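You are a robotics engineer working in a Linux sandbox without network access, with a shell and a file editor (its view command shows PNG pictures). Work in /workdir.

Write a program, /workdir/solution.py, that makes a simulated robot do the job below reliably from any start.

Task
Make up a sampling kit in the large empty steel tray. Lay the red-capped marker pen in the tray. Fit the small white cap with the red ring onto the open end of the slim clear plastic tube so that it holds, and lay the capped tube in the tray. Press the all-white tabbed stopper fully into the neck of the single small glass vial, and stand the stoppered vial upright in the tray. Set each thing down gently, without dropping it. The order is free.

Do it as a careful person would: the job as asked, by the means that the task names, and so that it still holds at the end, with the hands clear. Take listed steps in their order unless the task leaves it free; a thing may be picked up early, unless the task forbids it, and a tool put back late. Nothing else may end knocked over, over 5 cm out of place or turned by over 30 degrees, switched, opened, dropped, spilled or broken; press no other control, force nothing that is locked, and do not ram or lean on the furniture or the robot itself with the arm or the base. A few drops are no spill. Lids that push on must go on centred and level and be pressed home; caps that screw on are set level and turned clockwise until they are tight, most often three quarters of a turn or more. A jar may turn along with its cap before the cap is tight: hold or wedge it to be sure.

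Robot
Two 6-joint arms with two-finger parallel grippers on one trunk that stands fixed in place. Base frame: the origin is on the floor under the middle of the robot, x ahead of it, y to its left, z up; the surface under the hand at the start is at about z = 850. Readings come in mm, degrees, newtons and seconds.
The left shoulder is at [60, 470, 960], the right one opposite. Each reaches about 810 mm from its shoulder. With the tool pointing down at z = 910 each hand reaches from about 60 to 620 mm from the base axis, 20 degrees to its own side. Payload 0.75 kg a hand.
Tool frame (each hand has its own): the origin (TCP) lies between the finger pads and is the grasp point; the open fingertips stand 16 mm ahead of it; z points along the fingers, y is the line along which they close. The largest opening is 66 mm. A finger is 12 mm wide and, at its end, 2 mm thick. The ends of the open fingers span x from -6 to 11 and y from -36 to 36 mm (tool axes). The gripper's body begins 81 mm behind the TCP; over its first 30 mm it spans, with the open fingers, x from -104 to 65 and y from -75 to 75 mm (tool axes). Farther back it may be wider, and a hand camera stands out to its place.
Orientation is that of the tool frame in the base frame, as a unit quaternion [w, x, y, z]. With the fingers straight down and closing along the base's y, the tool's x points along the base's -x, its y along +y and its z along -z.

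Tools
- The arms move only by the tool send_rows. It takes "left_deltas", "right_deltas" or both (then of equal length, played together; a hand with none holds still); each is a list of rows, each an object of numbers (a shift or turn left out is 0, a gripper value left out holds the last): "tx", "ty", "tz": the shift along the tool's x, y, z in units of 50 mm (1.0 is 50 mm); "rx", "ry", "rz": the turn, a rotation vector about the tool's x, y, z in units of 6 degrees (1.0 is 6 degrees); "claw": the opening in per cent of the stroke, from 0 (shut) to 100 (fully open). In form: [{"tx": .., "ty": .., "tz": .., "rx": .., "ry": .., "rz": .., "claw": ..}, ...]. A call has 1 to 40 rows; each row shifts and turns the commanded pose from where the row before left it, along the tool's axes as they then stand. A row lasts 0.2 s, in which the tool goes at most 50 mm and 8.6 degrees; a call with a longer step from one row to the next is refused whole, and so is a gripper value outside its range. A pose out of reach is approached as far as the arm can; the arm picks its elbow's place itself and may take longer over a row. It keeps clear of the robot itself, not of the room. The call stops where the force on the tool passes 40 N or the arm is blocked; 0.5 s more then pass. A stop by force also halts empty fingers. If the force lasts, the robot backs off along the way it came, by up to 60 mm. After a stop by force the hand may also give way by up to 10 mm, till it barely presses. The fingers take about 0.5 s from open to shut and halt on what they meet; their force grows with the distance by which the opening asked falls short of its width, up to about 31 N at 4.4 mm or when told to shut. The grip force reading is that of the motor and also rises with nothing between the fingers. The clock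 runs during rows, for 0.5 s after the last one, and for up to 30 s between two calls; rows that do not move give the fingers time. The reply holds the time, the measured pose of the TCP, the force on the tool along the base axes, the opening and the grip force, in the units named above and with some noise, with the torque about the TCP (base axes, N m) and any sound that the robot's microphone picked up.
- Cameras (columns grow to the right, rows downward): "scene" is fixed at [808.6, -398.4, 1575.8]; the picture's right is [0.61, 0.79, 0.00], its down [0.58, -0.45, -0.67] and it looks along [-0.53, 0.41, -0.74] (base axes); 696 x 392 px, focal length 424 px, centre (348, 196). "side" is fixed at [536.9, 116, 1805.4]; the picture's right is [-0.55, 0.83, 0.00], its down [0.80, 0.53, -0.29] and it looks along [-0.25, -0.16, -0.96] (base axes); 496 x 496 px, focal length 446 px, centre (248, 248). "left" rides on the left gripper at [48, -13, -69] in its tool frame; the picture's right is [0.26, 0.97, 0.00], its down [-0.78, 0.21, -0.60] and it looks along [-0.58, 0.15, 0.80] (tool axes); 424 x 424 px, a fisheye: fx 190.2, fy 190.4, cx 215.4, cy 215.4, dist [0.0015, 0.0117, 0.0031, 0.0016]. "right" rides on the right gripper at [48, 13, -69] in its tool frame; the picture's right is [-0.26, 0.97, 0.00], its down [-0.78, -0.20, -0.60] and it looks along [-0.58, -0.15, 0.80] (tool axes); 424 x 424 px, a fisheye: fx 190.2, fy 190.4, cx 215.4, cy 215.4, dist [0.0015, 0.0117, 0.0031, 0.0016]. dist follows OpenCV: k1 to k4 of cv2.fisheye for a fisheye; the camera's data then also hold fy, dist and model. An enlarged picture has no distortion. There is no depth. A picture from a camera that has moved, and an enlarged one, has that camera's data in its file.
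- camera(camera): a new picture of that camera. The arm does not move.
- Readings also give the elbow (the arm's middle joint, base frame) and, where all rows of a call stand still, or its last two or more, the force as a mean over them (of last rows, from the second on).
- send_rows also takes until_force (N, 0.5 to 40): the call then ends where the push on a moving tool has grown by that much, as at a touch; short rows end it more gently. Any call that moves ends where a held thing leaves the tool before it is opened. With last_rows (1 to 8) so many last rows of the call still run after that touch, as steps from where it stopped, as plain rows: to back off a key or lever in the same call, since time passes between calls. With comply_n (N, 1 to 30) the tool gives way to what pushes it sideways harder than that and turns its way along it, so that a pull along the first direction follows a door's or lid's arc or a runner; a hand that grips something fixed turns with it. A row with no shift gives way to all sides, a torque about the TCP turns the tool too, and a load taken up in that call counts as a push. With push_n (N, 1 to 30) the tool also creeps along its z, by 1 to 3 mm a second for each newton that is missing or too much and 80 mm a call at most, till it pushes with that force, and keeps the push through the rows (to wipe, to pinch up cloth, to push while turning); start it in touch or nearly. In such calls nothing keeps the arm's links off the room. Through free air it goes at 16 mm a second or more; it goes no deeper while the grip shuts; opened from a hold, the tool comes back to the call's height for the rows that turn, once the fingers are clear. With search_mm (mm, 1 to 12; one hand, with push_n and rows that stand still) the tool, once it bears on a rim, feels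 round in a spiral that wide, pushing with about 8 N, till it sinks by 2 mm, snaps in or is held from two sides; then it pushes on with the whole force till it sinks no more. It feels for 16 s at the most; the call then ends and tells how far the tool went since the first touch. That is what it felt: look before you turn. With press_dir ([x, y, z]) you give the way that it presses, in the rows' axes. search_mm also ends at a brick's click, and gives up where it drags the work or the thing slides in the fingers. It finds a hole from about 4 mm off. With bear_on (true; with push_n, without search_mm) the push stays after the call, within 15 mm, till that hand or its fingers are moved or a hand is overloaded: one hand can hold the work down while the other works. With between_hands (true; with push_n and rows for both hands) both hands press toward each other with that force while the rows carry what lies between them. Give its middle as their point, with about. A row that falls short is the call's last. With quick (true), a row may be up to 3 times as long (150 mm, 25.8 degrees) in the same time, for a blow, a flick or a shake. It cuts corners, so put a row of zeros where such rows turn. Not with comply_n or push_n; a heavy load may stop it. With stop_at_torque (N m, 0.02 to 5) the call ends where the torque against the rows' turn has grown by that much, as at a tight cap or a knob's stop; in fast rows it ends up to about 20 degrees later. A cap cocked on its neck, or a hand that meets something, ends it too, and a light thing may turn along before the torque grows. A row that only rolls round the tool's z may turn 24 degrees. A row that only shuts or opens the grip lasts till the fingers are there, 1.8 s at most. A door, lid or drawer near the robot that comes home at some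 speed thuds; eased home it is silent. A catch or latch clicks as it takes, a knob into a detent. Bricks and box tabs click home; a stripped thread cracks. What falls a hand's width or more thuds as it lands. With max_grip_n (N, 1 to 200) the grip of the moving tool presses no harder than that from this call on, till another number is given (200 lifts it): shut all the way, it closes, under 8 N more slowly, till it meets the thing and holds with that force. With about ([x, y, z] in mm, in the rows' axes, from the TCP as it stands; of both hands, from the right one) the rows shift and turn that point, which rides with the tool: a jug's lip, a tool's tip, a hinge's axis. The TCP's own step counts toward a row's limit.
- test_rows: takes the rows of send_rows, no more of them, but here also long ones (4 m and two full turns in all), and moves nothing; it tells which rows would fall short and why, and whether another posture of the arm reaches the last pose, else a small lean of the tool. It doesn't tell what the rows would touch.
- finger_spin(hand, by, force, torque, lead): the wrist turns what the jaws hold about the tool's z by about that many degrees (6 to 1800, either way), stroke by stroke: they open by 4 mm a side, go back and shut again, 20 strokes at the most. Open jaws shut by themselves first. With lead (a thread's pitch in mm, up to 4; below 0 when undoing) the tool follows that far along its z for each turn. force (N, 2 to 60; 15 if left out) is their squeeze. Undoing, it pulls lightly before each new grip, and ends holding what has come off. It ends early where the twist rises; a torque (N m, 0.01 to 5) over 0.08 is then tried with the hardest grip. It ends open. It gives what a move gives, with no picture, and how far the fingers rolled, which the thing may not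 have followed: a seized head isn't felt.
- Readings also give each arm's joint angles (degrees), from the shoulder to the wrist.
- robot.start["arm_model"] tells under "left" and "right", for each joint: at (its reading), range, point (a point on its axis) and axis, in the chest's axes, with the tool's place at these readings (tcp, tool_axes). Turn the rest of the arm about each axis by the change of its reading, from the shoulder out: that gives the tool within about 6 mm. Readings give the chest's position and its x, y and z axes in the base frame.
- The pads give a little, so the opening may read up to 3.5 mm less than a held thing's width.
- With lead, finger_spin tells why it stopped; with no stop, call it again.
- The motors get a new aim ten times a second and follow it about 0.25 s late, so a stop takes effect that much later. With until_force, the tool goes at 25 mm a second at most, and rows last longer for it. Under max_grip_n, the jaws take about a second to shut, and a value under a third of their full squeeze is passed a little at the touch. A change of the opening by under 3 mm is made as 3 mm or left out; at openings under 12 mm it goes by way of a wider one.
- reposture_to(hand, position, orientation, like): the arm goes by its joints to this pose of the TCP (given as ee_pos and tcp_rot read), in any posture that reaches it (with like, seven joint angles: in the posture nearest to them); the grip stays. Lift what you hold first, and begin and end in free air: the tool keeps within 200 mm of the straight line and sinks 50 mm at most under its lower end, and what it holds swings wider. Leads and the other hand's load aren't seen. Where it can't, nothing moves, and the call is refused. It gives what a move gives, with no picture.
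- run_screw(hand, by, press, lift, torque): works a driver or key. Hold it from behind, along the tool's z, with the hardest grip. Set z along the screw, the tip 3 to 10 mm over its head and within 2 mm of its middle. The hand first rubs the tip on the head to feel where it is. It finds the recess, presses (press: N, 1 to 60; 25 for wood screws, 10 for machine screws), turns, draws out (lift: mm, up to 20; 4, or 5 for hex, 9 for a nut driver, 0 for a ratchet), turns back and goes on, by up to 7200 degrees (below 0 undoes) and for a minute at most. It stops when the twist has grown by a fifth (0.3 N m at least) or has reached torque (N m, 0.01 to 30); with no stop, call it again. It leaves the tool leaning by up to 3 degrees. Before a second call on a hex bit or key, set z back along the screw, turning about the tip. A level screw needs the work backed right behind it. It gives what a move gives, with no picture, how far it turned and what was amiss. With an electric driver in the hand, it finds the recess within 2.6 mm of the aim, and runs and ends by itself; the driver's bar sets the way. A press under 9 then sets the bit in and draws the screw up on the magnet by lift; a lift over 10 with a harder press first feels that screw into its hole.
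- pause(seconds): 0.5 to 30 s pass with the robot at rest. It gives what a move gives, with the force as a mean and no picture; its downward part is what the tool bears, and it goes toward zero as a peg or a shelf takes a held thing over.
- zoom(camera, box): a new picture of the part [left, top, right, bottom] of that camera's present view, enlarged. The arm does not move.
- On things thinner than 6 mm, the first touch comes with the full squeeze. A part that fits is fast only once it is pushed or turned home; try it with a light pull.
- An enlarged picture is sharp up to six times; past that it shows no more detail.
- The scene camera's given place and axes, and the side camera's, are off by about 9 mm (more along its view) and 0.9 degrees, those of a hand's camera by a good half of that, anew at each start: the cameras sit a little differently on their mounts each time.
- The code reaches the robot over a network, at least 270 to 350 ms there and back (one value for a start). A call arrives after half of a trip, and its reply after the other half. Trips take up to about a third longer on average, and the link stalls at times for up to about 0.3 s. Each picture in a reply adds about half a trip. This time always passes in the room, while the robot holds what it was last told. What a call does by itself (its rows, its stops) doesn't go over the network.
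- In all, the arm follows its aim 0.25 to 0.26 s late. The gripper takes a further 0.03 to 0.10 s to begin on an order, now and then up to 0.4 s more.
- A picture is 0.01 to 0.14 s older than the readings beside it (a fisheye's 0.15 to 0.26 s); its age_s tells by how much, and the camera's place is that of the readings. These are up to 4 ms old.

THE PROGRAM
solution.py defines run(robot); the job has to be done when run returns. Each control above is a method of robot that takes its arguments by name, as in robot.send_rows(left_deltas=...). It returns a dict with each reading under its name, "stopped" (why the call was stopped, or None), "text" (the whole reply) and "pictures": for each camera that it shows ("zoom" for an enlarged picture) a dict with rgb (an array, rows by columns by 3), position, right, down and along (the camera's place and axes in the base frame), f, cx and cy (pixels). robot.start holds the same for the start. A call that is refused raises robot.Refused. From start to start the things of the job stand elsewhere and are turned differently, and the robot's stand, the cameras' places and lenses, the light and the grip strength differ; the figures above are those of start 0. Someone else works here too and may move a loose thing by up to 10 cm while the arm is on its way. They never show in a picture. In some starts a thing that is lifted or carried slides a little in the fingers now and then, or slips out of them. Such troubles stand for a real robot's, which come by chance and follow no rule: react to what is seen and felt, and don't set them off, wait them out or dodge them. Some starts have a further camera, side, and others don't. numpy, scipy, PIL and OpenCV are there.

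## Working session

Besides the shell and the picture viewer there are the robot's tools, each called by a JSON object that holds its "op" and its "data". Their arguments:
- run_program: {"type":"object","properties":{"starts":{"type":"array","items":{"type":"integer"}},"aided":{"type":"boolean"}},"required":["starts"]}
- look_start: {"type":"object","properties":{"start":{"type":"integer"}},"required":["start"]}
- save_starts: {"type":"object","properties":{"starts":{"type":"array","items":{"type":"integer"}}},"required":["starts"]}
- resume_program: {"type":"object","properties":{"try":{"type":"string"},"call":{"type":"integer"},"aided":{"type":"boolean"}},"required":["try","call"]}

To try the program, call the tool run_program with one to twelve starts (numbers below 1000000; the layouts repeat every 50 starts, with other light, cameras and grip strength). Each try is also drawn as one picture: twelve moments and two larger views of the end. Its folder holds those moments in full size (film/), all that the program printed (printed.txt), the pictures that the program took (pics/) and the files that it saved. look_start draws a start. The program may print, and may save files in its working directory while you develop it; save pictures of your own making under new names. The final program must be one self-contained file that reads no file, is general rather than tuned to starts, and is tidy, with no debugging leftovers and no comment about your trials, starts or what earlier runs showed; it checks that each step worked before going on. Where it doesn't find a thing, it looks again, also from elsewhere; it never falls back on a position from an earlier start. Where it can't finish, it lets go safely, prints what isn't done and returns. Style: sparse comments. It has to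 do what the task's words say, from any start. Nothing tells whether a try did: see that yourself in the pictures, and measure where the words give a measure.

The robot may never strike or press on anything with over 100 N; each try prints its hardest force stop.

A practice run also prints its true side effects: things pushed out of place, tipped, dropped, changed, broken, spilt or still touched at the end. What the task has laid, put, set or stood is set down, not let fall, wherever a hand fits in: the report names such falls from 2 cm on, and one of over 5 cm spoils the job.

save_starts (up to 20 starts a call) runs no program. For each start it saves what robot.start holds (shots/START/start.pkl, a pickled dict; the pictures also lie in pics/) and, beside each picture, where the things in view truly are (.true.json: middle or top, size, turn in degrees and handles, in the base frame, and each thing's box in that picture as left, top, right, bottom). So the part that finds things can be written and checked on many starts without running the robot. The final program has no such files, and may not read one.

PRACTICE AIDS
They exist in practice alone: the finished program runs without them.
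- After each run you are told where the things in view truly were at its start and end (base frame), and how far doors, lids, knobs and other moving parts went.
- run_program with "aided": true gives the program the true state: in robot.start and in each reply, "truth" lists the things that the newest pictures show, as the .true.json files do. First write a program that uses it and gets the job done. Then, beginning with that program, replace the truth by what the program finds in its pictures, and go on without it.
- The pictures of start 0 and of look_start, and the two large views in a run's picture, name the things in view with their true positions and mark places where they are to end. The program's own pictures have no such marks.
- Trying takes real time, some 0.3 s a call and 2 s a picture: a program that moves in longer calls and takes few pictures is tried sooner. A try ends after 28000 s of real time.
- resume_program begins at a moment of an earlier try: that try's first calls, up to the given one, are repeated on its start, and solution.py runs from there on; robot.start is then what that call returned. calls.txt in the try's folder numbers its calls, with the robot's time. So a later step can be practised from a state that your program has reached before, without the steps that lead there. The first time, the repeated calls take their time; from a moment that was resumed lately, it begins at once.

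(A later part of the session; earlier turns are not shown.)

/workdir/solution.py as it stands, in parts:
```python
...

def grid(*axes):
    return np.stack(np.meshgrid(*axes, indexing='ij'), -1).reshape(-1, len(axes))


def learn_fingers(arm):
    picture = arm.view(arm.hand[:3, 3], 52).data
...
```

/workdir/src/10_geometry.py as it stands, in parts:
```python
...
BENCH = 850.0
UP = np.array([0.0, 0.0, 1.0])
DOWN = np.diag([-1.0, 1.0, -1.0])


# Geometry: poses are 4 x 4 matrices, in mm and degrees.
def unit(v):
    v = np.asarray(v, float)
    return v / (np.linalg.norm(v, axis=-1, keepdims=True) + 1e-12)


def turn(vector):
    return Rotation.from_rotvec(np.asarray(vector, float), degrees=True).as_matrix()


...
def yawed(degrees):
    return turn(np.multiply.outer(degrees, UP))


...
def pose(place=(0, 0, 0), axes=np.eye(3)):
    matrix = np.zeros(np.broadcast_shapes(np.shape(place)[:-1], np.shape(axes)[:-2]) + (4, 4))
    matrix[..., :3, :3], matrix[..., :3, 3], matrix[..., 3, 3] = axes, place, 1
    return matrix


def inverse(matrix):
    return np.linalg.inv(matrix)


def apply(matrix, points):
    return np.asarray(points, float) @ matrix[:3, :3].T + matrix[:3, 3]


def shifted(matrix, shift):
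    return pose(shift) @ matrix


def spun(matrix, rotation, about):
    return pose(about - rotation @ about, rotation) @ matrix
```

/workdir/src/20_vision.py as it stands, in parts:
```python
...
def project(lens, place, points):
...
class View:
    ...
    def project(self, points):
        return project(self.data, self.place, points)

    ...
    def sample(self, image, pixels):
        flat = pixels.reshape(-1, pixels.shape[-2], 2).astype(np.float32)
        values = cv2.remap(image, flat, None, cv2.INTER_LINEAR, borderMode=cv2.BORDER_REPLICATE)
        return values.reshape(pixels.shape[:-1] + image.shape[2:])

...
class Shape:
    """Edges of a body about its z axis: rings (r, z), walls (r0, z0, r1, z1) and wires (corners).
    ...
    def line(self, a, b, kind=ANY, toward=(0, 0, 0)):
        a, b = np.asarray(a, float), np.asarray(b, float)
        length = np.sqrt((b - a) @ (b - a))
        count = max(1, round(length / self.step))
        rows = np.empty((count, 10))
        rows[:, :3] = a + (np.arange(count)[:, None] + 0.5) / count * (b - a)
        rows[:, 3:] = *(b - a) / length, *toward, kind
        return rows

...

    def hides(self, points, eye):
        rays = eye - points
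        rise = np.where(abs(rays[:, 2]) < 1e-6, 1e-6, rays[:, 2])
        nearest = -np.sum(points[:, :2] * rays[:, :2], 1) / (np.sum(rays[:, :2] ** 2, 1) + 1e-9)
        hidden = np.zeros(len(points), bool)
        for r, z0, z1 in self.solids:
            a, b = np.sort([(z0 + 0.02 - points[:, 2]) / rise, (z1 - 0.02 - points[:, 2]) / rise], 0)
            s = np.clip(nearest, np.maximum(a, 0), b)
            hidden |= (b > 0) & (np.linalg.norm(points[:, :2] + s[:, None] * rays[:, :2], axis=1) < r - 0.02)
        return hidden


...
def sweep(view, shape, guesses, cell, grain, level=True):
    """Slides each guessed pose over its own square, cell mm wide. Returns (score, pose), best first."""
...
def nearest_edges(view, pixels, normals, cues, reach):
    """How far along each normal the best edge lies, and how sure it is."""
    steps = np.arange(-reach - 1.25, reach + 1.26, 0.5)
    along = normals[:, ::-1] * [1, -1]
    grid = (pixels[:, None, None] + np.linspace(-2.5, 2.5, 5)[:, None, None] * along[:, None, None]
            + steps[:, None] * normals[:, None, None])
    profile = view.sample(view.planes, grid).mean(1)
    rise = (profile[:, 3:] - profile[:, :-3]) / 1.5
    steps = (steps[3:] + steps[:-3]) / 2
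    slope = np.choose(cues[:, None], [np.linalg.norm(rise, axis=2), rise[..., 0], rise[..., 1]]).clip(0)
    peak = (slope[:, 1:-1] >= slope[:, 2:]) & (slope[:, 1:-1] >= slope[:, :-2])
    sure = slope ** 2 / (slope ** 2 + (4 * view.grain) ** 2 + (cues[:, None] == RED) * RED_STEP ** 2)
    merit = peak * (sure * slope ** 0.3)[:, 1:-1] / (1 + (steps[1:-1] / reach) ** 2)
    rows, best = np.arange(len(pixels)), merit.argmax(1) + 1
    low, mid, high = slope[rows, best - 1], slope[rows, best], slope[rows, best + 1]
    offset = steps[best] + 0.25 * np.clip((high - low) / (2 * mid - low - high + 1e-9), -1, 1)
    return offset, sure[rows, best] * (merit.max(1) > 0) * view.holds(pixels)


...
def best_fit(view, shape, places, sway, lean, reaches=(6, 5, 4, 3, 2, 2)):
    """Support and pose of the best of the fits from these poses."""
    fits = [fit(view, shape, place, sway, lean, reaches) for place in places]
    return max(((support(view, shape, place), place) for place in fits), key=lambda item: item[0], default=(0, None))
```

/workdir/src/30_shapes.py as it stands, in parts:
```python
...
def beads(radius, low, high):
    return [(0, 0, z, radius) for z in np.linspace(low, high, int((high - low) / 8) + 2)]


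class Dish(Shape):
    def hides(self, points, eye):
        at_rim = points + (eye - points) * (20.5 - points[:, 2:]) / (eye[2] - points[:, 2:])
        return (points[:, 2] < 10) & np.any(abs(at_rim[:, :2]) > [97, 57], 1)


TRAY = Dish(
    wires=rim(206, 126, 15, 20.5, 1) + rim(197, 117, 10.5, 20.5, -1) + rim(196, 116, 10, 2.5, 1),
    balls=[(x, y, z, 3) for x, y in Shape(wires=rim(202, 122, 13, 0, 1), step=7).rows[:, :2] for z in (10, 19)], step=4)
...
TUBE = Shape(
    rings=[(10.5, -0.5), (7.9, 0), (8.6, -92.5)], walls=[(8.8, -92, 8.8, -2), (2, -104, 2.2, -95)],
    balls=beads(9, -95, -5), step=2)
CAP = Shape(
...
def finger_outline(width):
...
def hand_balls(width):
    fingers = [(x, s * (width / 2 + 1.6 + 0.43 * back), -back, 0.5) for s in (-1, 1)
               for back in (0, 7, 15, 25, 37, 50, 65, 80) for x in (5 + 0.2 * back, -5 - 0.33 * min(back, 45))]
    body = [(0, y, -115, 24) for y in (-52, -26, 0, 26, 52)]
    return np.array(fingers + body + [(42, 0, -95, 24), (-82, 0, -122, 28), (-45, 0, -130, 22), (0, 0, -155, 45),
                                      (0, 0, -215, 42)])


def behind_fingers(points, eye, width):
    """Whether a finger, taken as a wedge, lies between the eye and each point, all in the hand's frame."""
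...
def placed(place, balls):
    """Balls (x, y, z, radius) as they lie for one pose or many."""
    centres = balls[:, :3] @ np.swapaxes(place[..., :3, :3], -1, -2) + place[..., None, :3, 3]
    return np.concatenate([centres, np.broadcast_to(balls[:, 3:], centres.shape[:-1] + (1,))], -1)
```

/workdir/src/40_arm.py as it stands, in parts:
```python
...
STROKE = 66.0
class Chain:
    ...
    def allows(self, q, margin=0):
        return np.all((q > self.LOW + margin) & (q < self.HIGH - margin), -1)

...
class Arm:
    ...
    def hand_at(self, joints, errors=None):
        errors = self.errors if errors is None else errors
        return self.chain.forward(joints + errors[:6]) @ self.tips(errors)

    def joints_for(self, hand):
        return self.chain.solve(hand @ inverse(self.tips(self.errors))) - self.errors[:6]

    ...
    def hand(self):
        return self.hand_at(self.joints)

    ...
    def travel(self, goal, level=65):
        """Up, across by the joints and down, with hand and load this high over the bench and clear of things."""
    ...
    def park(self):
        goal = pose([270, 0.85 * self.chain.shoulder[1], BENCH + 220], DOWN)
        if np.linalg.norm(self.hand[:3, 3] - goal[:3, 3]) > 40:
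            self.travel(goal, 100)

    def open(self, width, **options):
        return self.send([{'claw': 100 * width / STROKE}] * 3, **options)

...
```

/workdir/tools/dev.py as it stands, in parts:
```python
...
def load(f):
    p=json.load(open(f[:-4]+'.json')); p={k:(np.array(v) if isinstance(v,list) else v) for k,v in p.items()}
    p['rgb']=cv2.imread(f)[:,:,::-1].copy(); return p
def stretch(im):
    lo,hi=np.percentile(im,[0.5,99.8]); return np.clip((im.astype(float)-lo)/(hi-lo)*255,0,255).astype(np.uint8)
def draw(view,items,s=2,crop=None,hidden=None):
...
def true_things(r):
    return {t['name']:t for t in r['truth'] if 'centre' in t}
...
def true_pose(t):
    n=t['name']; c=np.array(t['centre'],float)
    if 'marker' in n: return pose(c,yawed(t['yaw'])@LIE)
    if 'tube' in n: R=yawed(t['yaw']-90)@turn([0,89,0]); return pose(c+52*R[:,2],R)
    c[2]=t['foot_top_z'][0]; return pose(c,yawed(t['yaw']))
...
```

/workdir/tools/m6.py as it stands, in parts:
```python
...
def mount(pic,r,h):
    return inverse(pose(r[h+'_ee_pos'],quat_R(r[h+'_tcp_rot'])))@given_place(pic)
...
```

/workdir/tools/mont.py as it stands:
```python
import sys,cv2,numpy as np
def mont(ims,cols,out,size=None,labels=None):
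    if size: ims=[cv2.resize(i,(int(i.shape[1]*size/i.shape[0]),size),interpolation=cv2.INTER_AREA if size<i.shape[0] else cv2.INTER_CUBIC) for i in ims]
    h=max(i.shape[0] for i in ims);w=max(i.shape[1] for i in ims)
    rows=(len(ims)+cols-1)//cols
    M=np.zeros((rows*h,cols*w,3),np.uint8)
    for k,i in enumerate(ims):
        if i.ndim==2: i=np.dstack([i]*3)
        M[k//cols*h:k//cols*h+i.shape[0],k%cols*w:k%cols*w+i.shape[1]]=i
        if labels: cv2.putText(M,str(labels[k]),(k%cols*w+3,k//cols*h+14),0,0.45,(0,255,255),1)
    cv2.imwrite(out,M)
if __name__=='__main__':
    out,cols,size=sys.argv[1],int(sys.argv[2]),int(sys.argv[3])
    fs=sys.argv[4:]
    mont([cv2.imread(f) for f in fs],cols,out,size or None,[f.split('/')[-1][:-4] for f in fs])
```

View /workdir/v/z_005_start0.png

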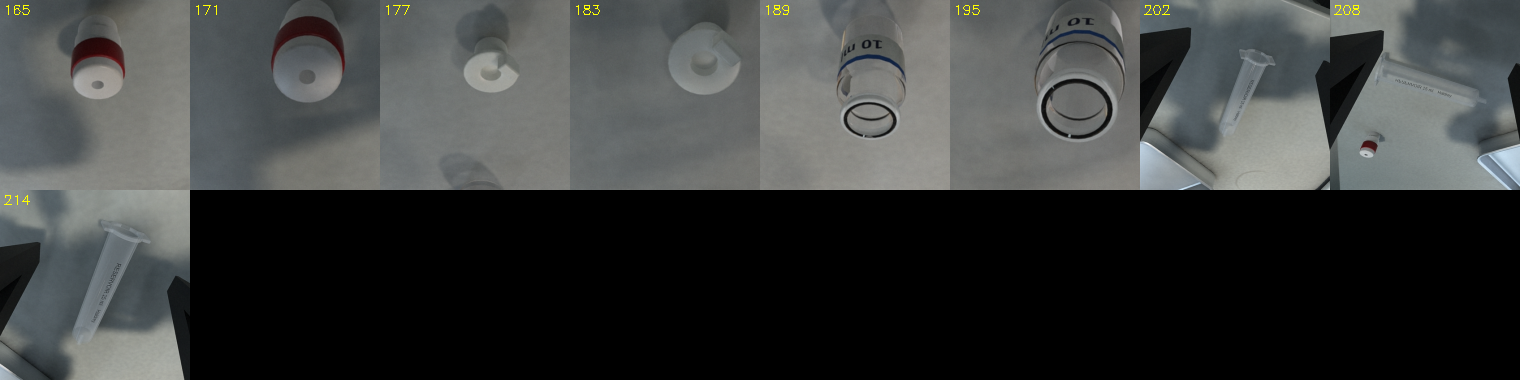

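View /workdir/v/z_006_start13.png

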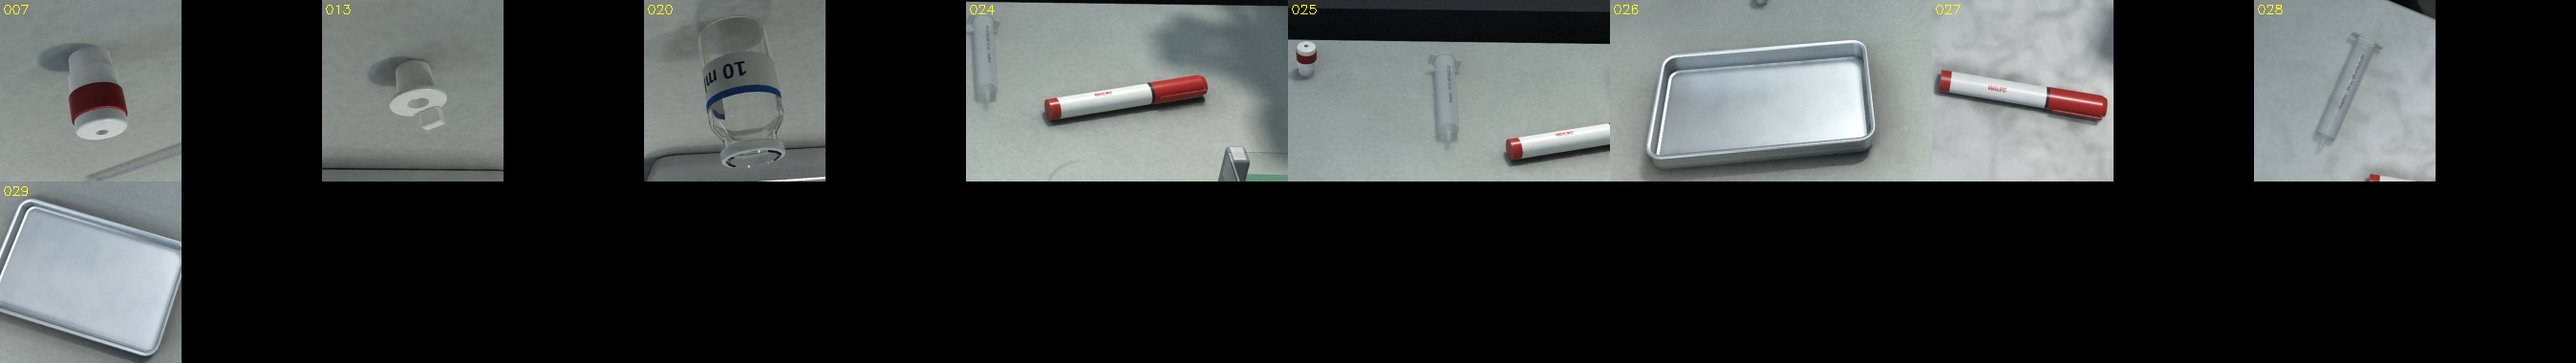

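```bash
cd /workdir && python3 - <<'E'
import sys; sys.path.insert(0,'tools')
from dev import *
def enh(f):
    im=cv2.imread(f).astype(np.float32); g=cv2.GaussianBlur(im,(0,0),40)
    return np.clip(128+4*(im-g),0,255).astype(np.uint8)
fs=['runs/005_start0/pics/202_zoom.png','runs/005_start0/pics/208_zoom.png','runs/005_start0/pics/214_zoom.png']+sorted(glob.glob('runs/005_start11/pics/*zoom.png'))[-3:]
print([cv2.imread(f).shape for f in fs])
mont([enh(f) for f in fs],3,'v/a.png',600)
E
```

```text
[(424, 424, 3), (424, 424, 3), (424, 424, 3), (424, 424, 3), (424, 424, 3), (424, 424, 3)]
```

View /workdir/v/a.png

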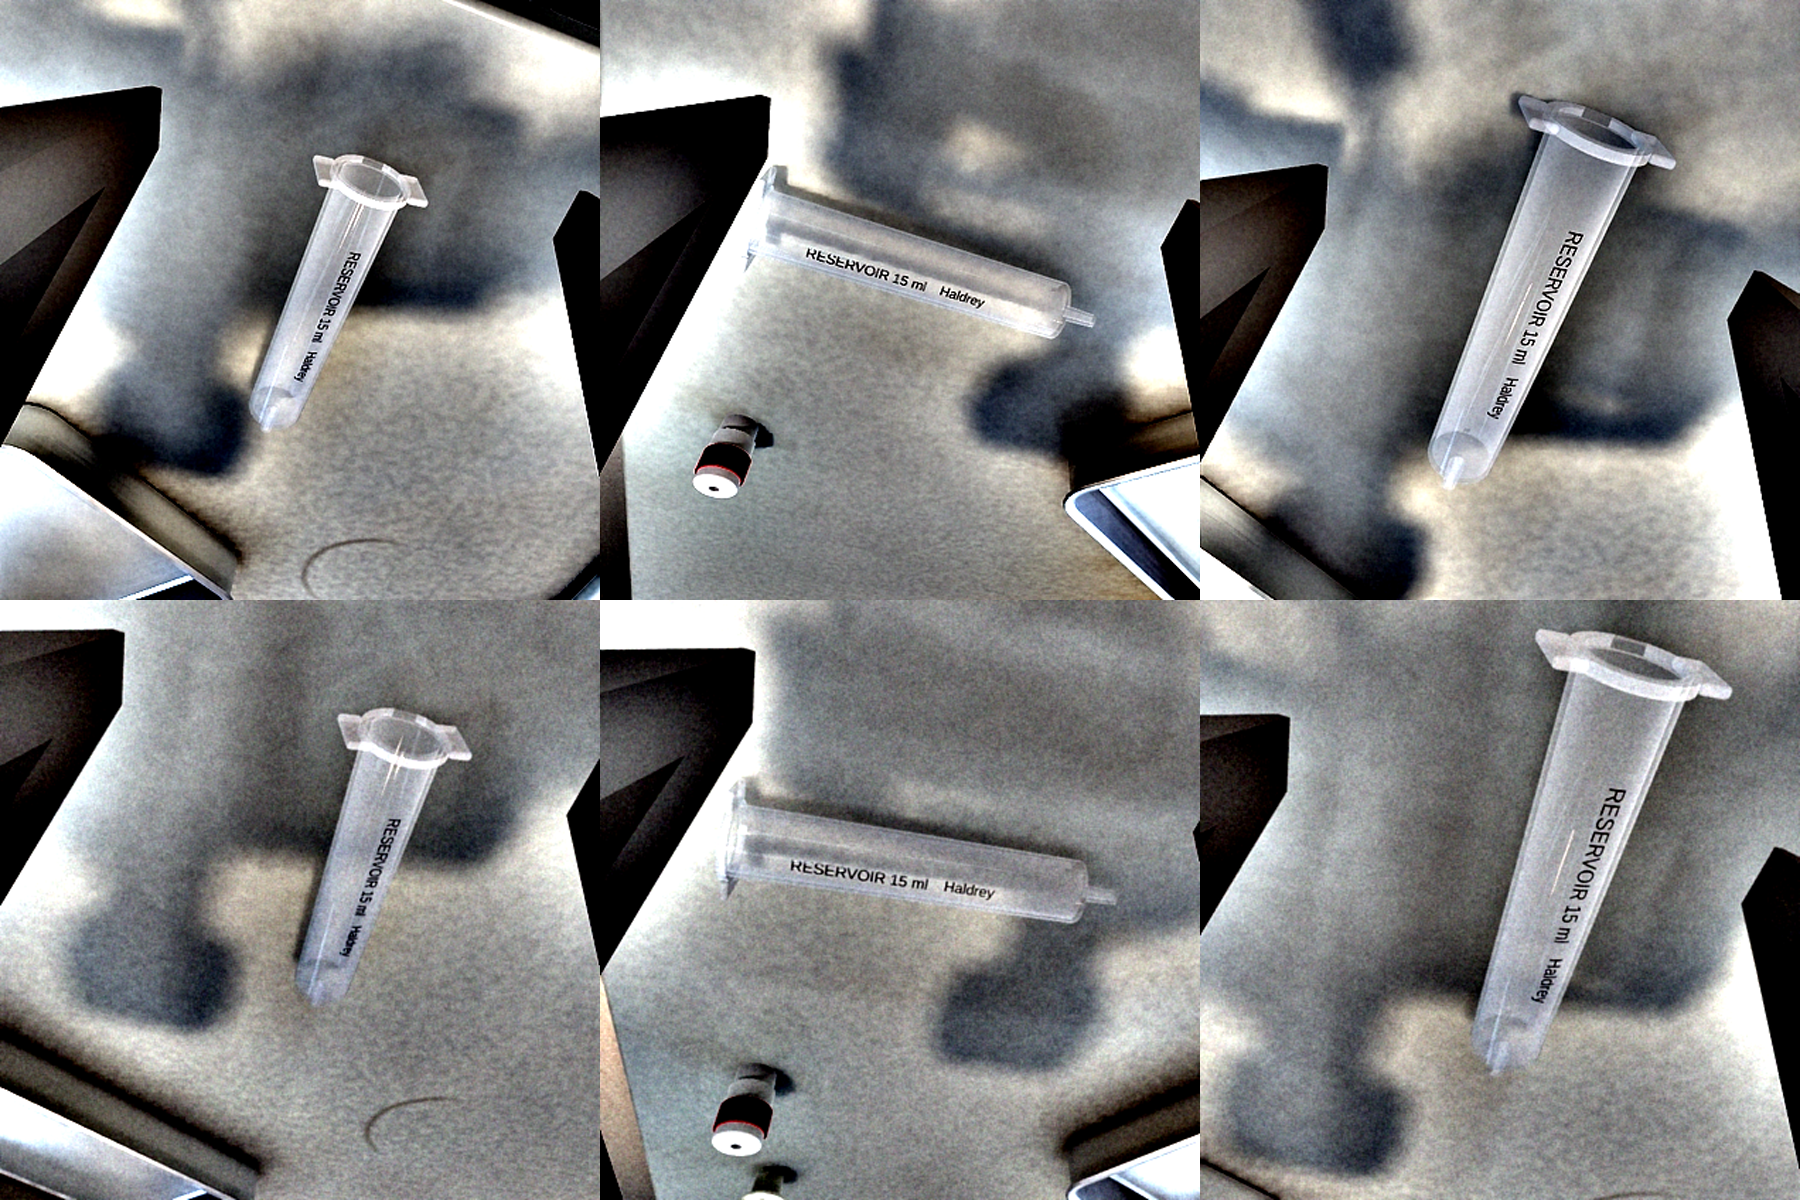

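```bash
cd /workdir && cat > tools/t1.py <<'E'
from dev import *
def tube(wing=14.5,half=4.5,fl=1.4,end=-92.5,tip=-104):
    wings=[([(x,s*9.5,-fl/2),(x,s*wing,-fl/2)],) for s in(-1,1) for x in(-half,half)]+[([(-half,s*wing,-fl/2),(half,s*wing,-fl/2)],) for s in(-1,1)]
    return Shape(rings=[(10.5,-fl/2),(7.9,0),(8.6,end)],walls=[(8.8,end,8.85,-2),(2,tip,2.2,end-2.5)],wires=wings,balls=beads(9,-95,-5),step=1.5)
if __name__=='__main__':
    fs=['runs/005_start0/pics/202_zoom.png','runs/005_start0/pics/208_zoom.png','runs/005_start0/pics/214_zoom.png']+sorted(glob.glob('runs/005_start11/pics/*zoom.png'))[-3:]
    ims=[];T=tube()
    for f in fs:
        L=pickle.load(open(f.split('/pics')[0]+'/log.pkl','rb')); t=true_things(L[0][2])['plastic reservoir tube']; tp=true_pose(t)
        v=View(load(f)); m=apply(tp,T.middle)
        G=[shifted(spun(tp,turn([0,b,a]),m),[x,y,z]) for a in range(-12,13,3) for b in(-5,0,5) for x in(-30,0,30) for y in(-30,0,30) for z in range(-24,25,8)]
        c=sweep(v,T,G,30,1)
        s,p=best_fit(v,T,[p for _,p in c[:8]],10,5)
        print(f,round(c[0][0],2),round(s,2),apply(p,T.middle)-m)
        v.data['rgb']=np.clip(128+4*(v.data['rgb']-cv2.GaussianBlur(v.data['rgb'].astype(np.float32),(0,0),40)),0,255)
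        ims.append(draw(v,[(T,p)],3,0.1))
    mont(ims,3,'v/a.png',600)
E
cd tools && cd .. && python3 tools/t1.py
```

```text
runs/005_start0/pics/202_zoom.png 0.29 0.64 [9.88 0.33 5.52]
runs/005_start0/pics/208_zoom.png 0.3 0.5 [ -6.93 -12.26 -28.73]
runs/005_start0/pics/214_zoom.png 0.29 0.68 [7.14 2.02 4.42]
runs/005_start11/pics/202_zoom.png 0.2 0.59 [  5.3   12.52 -19.26]
runs/005_start11/pics/208_zoom.png 0.18 0.57 [ -7.74  -5.56 -19.74]
runs/005_start11/pics/214_zoom.png 0.25 0.52 [ -0.66  11.24 -28.39]
```

View /workdir/v/a.png

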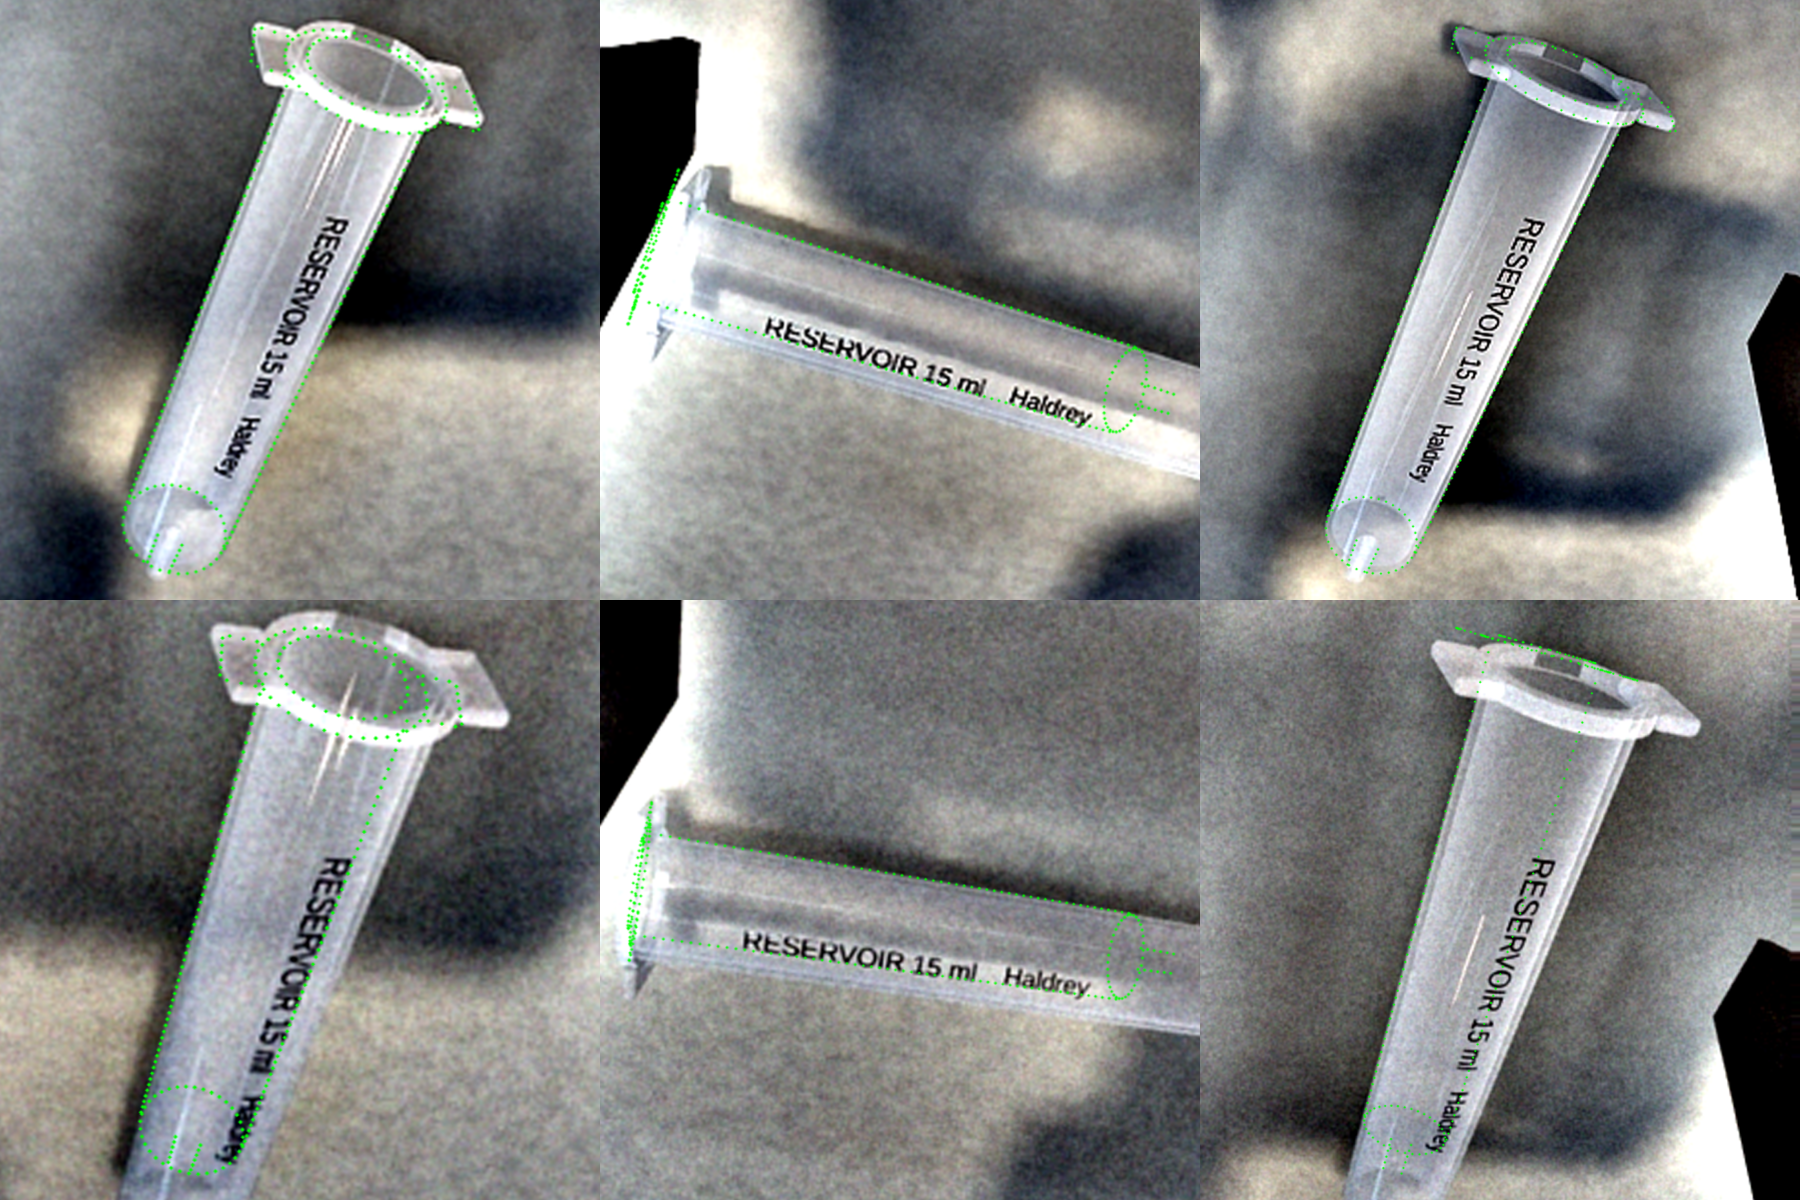

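```bash
cd /workdir && cat > tools/t2.py <<'E'
from t1 import *
fs=['runs/005_start0/pics/202_zoom.png','runs/005_start0/pics/208_zoom.png','runs/005_start0/pics/214_zoom.png']+sorted(glob.glob('runs/005_start11/pics/*zoom.png'))[-3:]
T=tube(); ims=[]; ov=[]; out=[]
for f in fs:
    L=pickle.load(open(f.split('/pics')[0]+'/log.pkl','rb')); t=true_things(L[0][2])['plastic reservoir tube']; tp=true_pose(t)
    v=View(load(f)); m=apply(tp,T.middle)
    zs=(4,8) if 'start0' in f else range(8,40,4)
    G=[shifted(spun(tp,turn([0,b,a]),m),[x,y,z]) for a in range(-12,13,2) for b in(-6,-3,0,3,6) for x in(-30,0,30) for y in(-30,0,30) for z in zs]
    c=sweep(v,T,G,30,1)
    s,p=best_fit(v,T,[p for _,p in c[:12]],10,5); out.append((f,p))
    print(f,round(c[0][0],2),round(s,2),apply(p,T.middle)-m)
    z,a=np.meshgrid(np.arange(-110,10,.1),np.radians(np.arange(90,270,.65)))
    px=v.project(apply(p,np.stack([8.85*np.cos(a),8.85*np.sin(a),z],-1)))
    im=v.sample(v.data['rgb'],px); ims.append(stretch(im[:,:,::-1]))
    v.data['rgb']=np.clip(128+4*(v.data['rgb']-cv2.GaussianBlur(v.data['rgb'].astype(np.float32),(0,0),40)),0,255)
    ov.append(draw(v,[(T,p)],3,0.1))
mont(ims,1,'v/a.png',150); mont(ov,3,'v/b.png',500); pickle.dump(out,open('/tmp/tubefits.pkl','wb'))
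E
python3 tools/t2.py
```

```text
runs/005_start0/pics/202_zoom.png 0.28 0.59 [9.34 0.45 4.79]
runs/005_start0/pics/208_zoom.png 0.22 0.48 [-0.08 12.14  5.59]
runs/005_start0/pics/214_zoom.png 0.26 0.68 [7.14 2.02 4.42]
runs/005_start11/pics/202_zoom.png 0.22 0.48 [-10.7    9.04   8.17]
runs/005_start11/pics/208_zoom.png 0.16 0.48 [-0.87 17.7  12.14]
runs/005_start11/pics/214_zoom.png 0.29 0.5 [-9.64  6.85 10.55]
```

View /workdir/v/a.png

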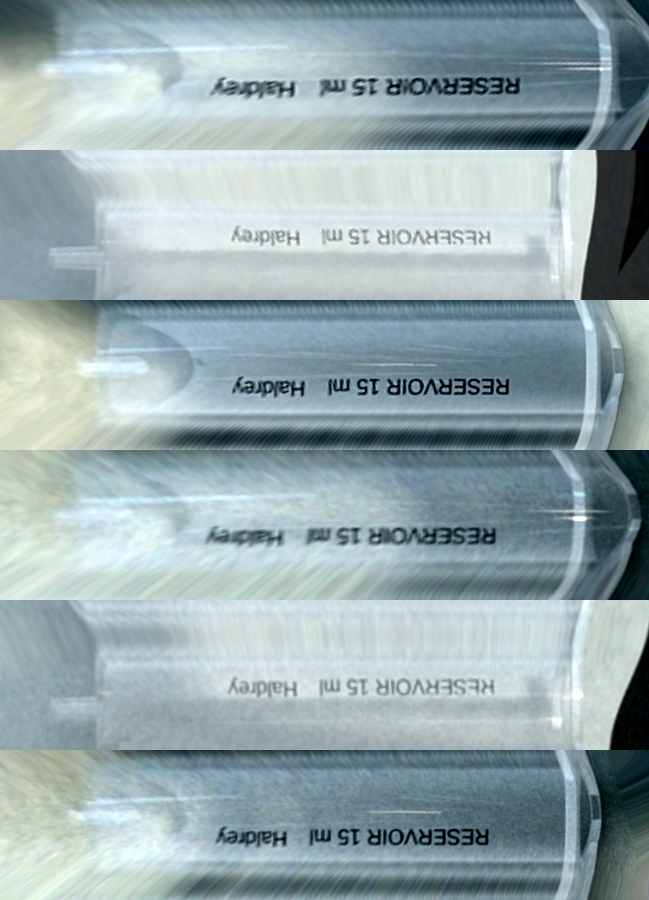

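View /workdir/v/b.png

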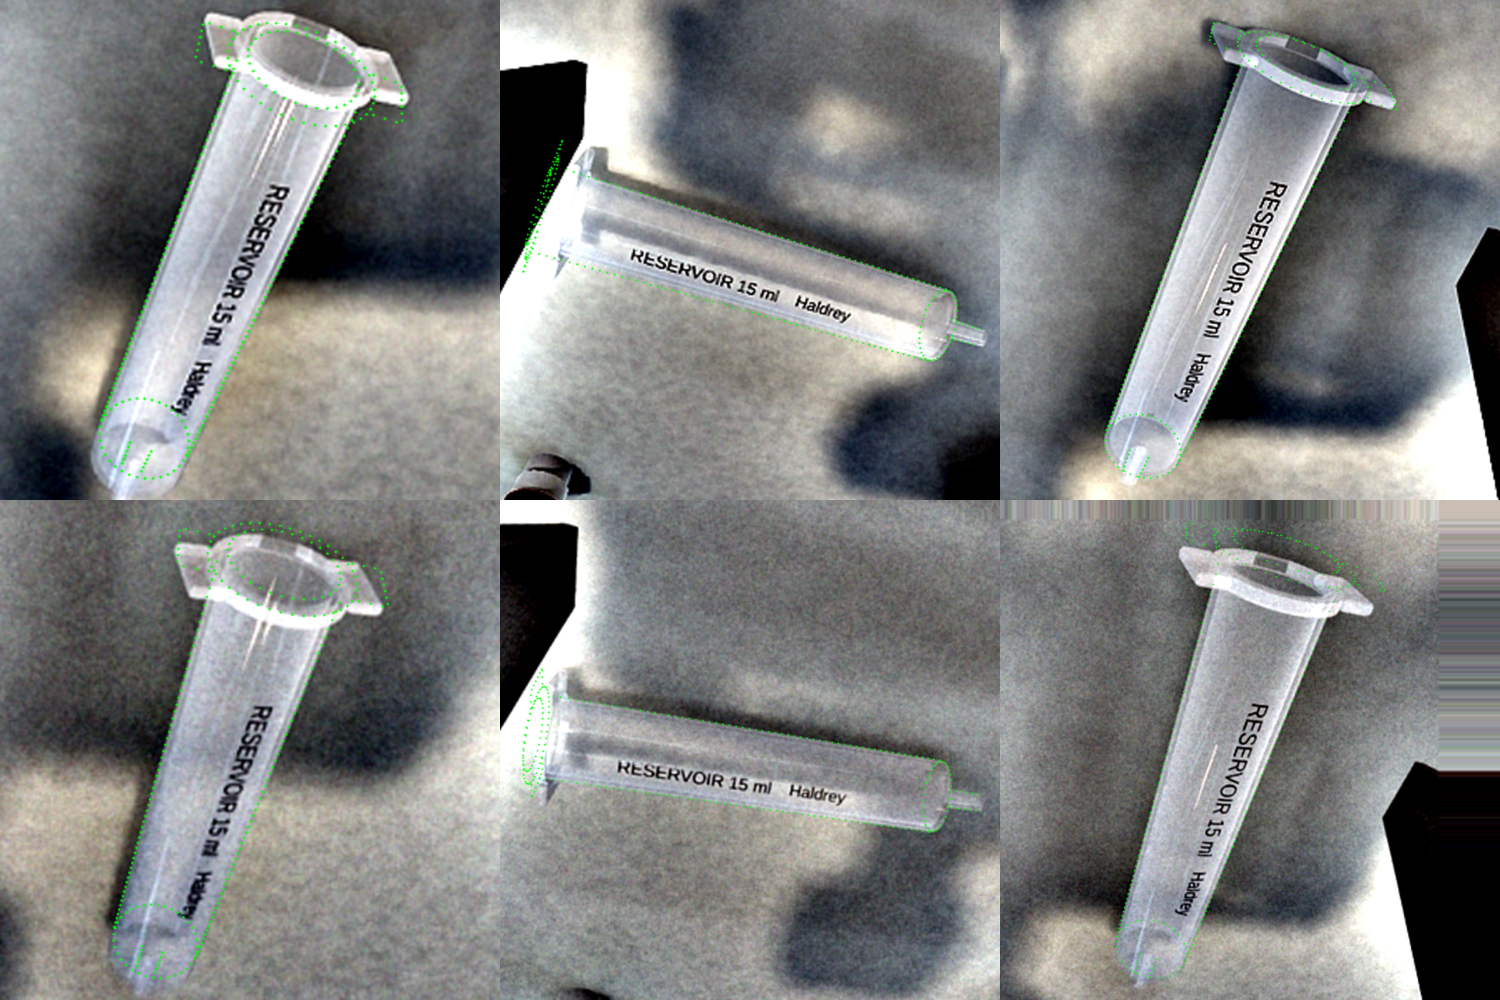

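```bash
cd /workdir && python3 - <<'E'
import re
def sub(f,a,b,n=1):
    s=open(f).read(); assert s.count(a)>=1,(f,a); open(f,'w').write(s.replace(a,b) if n==0 else s.replace(a,b,n))
sub('src/10_geometry.py','''def turn(vector):''','''def grid(*axes):
    return np.stack(np.meshgrid(*axes, indexing='ij'), -1).reshape(-1, len(axes))


def turn(vector):''')
sub('src/10_geometry.py','''def shifted(matrix, shift):''','''def along(distance):
    return pose(np.multiply.outer(distance, UP))


def shifted(matrix, shift):''')
sub('src/10_geometry.py','''DOWN = np.diag([-1.0, 1.0, -1.0])
''','''DOWN = np.diag([-1.0, 1.0, -1.0])
RANDOM = np.random.default_rng(0)
''')
sub('src/20_vision.py','''        count = max(1, round(length / self.step))''','''        count = min(max(1, round(length / self.step)), 30)''')
sub('src/20_vision.py','''    def hides(self, points, eye):
        rays''','''    def distance(self, points):
        (*_, low, radius), (*_, high, _) = self.balls[[0, -1]]
        return np.linalg.norm(points - points[..., 2:].clip(low, high) * UP, axis=-1) - radius

    def hides(self, points, eye):
        rays''')
sub('src/20_vision.py','''    along = normals[:, ::-1] * [1, -1]
    grid = (pixels[:, None, None] + np.linspace(-2.5, 2.5, 5)[:, None, None] * along[:, None, None]
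            + steps[:, None] * normals[:, None, None])
    profile = view.sample(view.planes, grid).mean(1)''','''    tangents = normals[:, ::-1] * [1, -1]
    spots = (pixels[:, None, None] + np.linspace(-2.5, 2.5, 5)[:, None, None] * tangents[:, None, None]
             + steps[:, None] * normals[:, None, None])
    profile = view.sample(view.planes, spots).mean(1)''')
sub('src/30_shapes.py','''class Dish(Shape):
''','''class Dish(Shape):
    def distance(self, points):
        beyond = abs(points[..., :2]) - [88, 48]
        to_wall = np.linalg.norm(beyond.clip(0), axis=-1) + beyond.max(-1).clip(None, 0) - 13
        return np.hypot(to_wall, (points[..., 2] - 19).clip(0)) - 3

''')
sub('src/30_shapes.py','''    rings=[(10.5, -0.5), (7.9, 0), (8.6, -92.5)], walls=[(8.8, -92, 8.8, -2), (2, -104, 2.2, -95)],
    balls=beads(9, -95, -5), step=2)''','''    rings=[(10.5, -0.7), (7.9, 0), (8.6, -92.5)], walls=[(8.8, -92, 8.85, -2), (2, -104, 2.2, -95)],
    wires=[([(-4.5, s * 9.5, -0.7), (-4.5, s * 14.5, -0.7), (4.5, s * 14.5, -0.7), (4.5, s * 9.5, -0.7)],)
           for s in (-1, 1)], balls=beads(9, -95, -5), step=1.2)''')
E
cat > src/50_calibration.py <<'E'


# Calibration: the fingertips tell where a hand's camera sits, and looks at the tray tell the joints' errors.

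CORNERS = np.array([(x, y, 20.5, 0) for x in (-100, 100) for y in (-60, 60)])


def learn_fingers(arm):
    view, shape = View(arm.view(arm.hand[:3, 3], 52).data, arm.mount), finger_outline(arm.width)
    guesses = pose(grid(range(-12, 13, 8), range(-12, 13, 8), range(-18, 19, 3)))
    score, place = best_fit(view, shape, [p for _, p in sweep(view, shape, guesses, 8, 0.7)[:6]], 10, 0.05,
                            (10, 8, 6, 4, 3, 2))
    if score > 0.6:
        arm.mount = pose(-place[:3, 3]) @ arm.mount
    return score > 0.6


class Calibration:
    def __init__(self, arms, tray):
        self.arms, self.tray, self.seen = arms, tray, []
        self.doubt = np.concatenate([Arm.DOUBT, Arm.DOUBT, [15, 15, 2]])
        self.errors, self.spread = np.zeros(27), np.diag(self.doubt ** 2)

    def tray_at(self, errors):
        return shifted(self.tray @ pose(axes=yawed(errors[26])), [*errors[24:26], 0])

    def relative(self, arm, joints, errors):
        """The tray in the camera's frame."""
        own = errors[:24].reshape(2, 12)[self.arms.index(arm)]
        return inverse(arm.hand_at(joints, own) @ arm.mount) @ self.tray_at(errors)

    @staticmethod
    def offsets(relative, reference):
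        """How far apart the corners show, in units of a sighting's scatter."""
        corners, others = placed(relative, CORNERS)[..., :3], placed(reference, CORNERS)[..., :3]
        distance = np.linalg.norm(others, axis=-1, keepdims=True)
        return ((unit(corners) - unit(others)) * distance / (0.6 + distance / 400)).reshape(-1, 12)

    def postures(self, arm, count=6000):
        """Joint angles from which the whole tray shows well."""
        place = RANDOM.uniform([220, -330, BENCH + 110], [560, 330, BENCH + 230], (count, 3))
        axes = turn(RANDOM.uniform(-50, 50, (count, 3)) * [1, 1, 0]) @ yawed(RANDOM.uniform(-180, 180, count)) @ DOWN
        hands = pose(place, axes)
        joints, balls = arm.joints_for(hands), placed(hands, hand_balls(STROKE))
        sight = (hands @ arm.mount)[:, :3, 3] - self.tray[:3, 3]
        joints = joints[arm.chain.allows(joints, 8) & ((balls[..., 2] - balls[..., 3]).min(1) > BENCH + 100)
                        & ((balls[..., 0] + balls[..., 3]).max(1) < 590)
                        & (unit(sight)[:, 2] > 0.6) & (np.linalg.norm(sight, axis=1) < 400)]
        corners = placed(self.relative(arm, joints, self.errors), CORNERS * [1.1, 1.1, 1, 1])[..., :3]
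        hidden = behind_fingers(apply(arm.mount, corners), arm.mount[:3, 3], STROKE)
        return joints[np.all((unit(corners)[..., 2] > 0.6) & (unit(corners)[..., 1] < 0.5) & ~hidden, 1)]

    def next_posture(self, arm):
        joints = self.postures(arm)
        relative = self.relative(arm, joints, self.errors)
        slopes = np.stack([10 * self.offsets(self.relative(arm, joints, self.errors + 0.1 * step), relative)
                           for step in np.eye(27)], -1)
        gain = np.linalg.slogdet(np.eye(12) + slopes @ self.spread @ np.swapaxes(slopes, 1, 2))[1]
        return joints[np.argmax(gain + RANDOM.uniform(0, 0.5, len(gain)))]

    def sight(self, arm, joints, picture, count):
        view = View(picture, np.eye(4), lambda p: behind_fingers(apply(arm.mount, p), arm.mount[:3, 3], STROKE))
        guesses = [self.relative(arm, joints, errors)
                   for errors in RANDOM.multivariate_normal(self.errors, 2 * self.spread, count)]
        found = [place for _, place in sweep(view, TRAY, guesses, 40, 2, level=False)[:8]]
        score, place = best_fit(view, TRAY, found, 15, 6, (5, 4, 3, 3, 2, 2, 1.5))
        return [(arm, joints, place)] if score > 0.5 else []

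    def misses(self, errors):
        return np.vstack([self.offsets(self.relative(arm, joints, errors), place) for arm, joints, place in self.seen])

    def solve(self):
        def residuals(errors):
            off = self.misses(errors)
            return np.append(off / (1 + (off ** 2).sum(1, keepdims=True) / 30) ** 0.25, errors / self.doubt)

        if self.seen:
            result = least_squares(residuals, self.errors)
            self.errors, self.spread = result.x, inverse(result.jac.T @ result.jac)
        for arm, errors in zip(self.arms, self.errors[:24].reshape(2, 12)):
            arm.errors = errors

    def run(self):
        """Whether both arms' sightings agree on one tray."""
        pictures = []
        for arm in self.arms:
            for _ in range(10):
                if sum(entry[0] is arm for entry in self.seen) < 7:
                    arm.travel(arm.hand_at(self.next_posture(arm)), 100)
                    picture = arm.view().data
                    pictures.append((arm, arm.joints, picture))
                    self.seen += self.sight(*pictures[-1], 200)
                    self.solve()
            arm.park()
        self.seen = [entry for taken in pictures for entry in self.sight(*taken, 10)]
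        self.solve()
        agreed = [entry[0] for entry in self.seen] and np.linalg.norm(self.misses(self.errors), axis=1) < 5
        return all(sum(entry[0] is arm and good for entry, good in zip(self.seen, agreed)) >= 6 for arm in self.arms)
E
python3 - <<'E'
import sys; sys.path.insert(0,'/workdir/tools')
from dev import *
mont([cv2.imread(f) for f in sorted(glob.glob('/workdir/shots/*/pics/*side.png'))[:6]],3,'/workdir/v/a.png',420)
E
```

```text
(no output)
```

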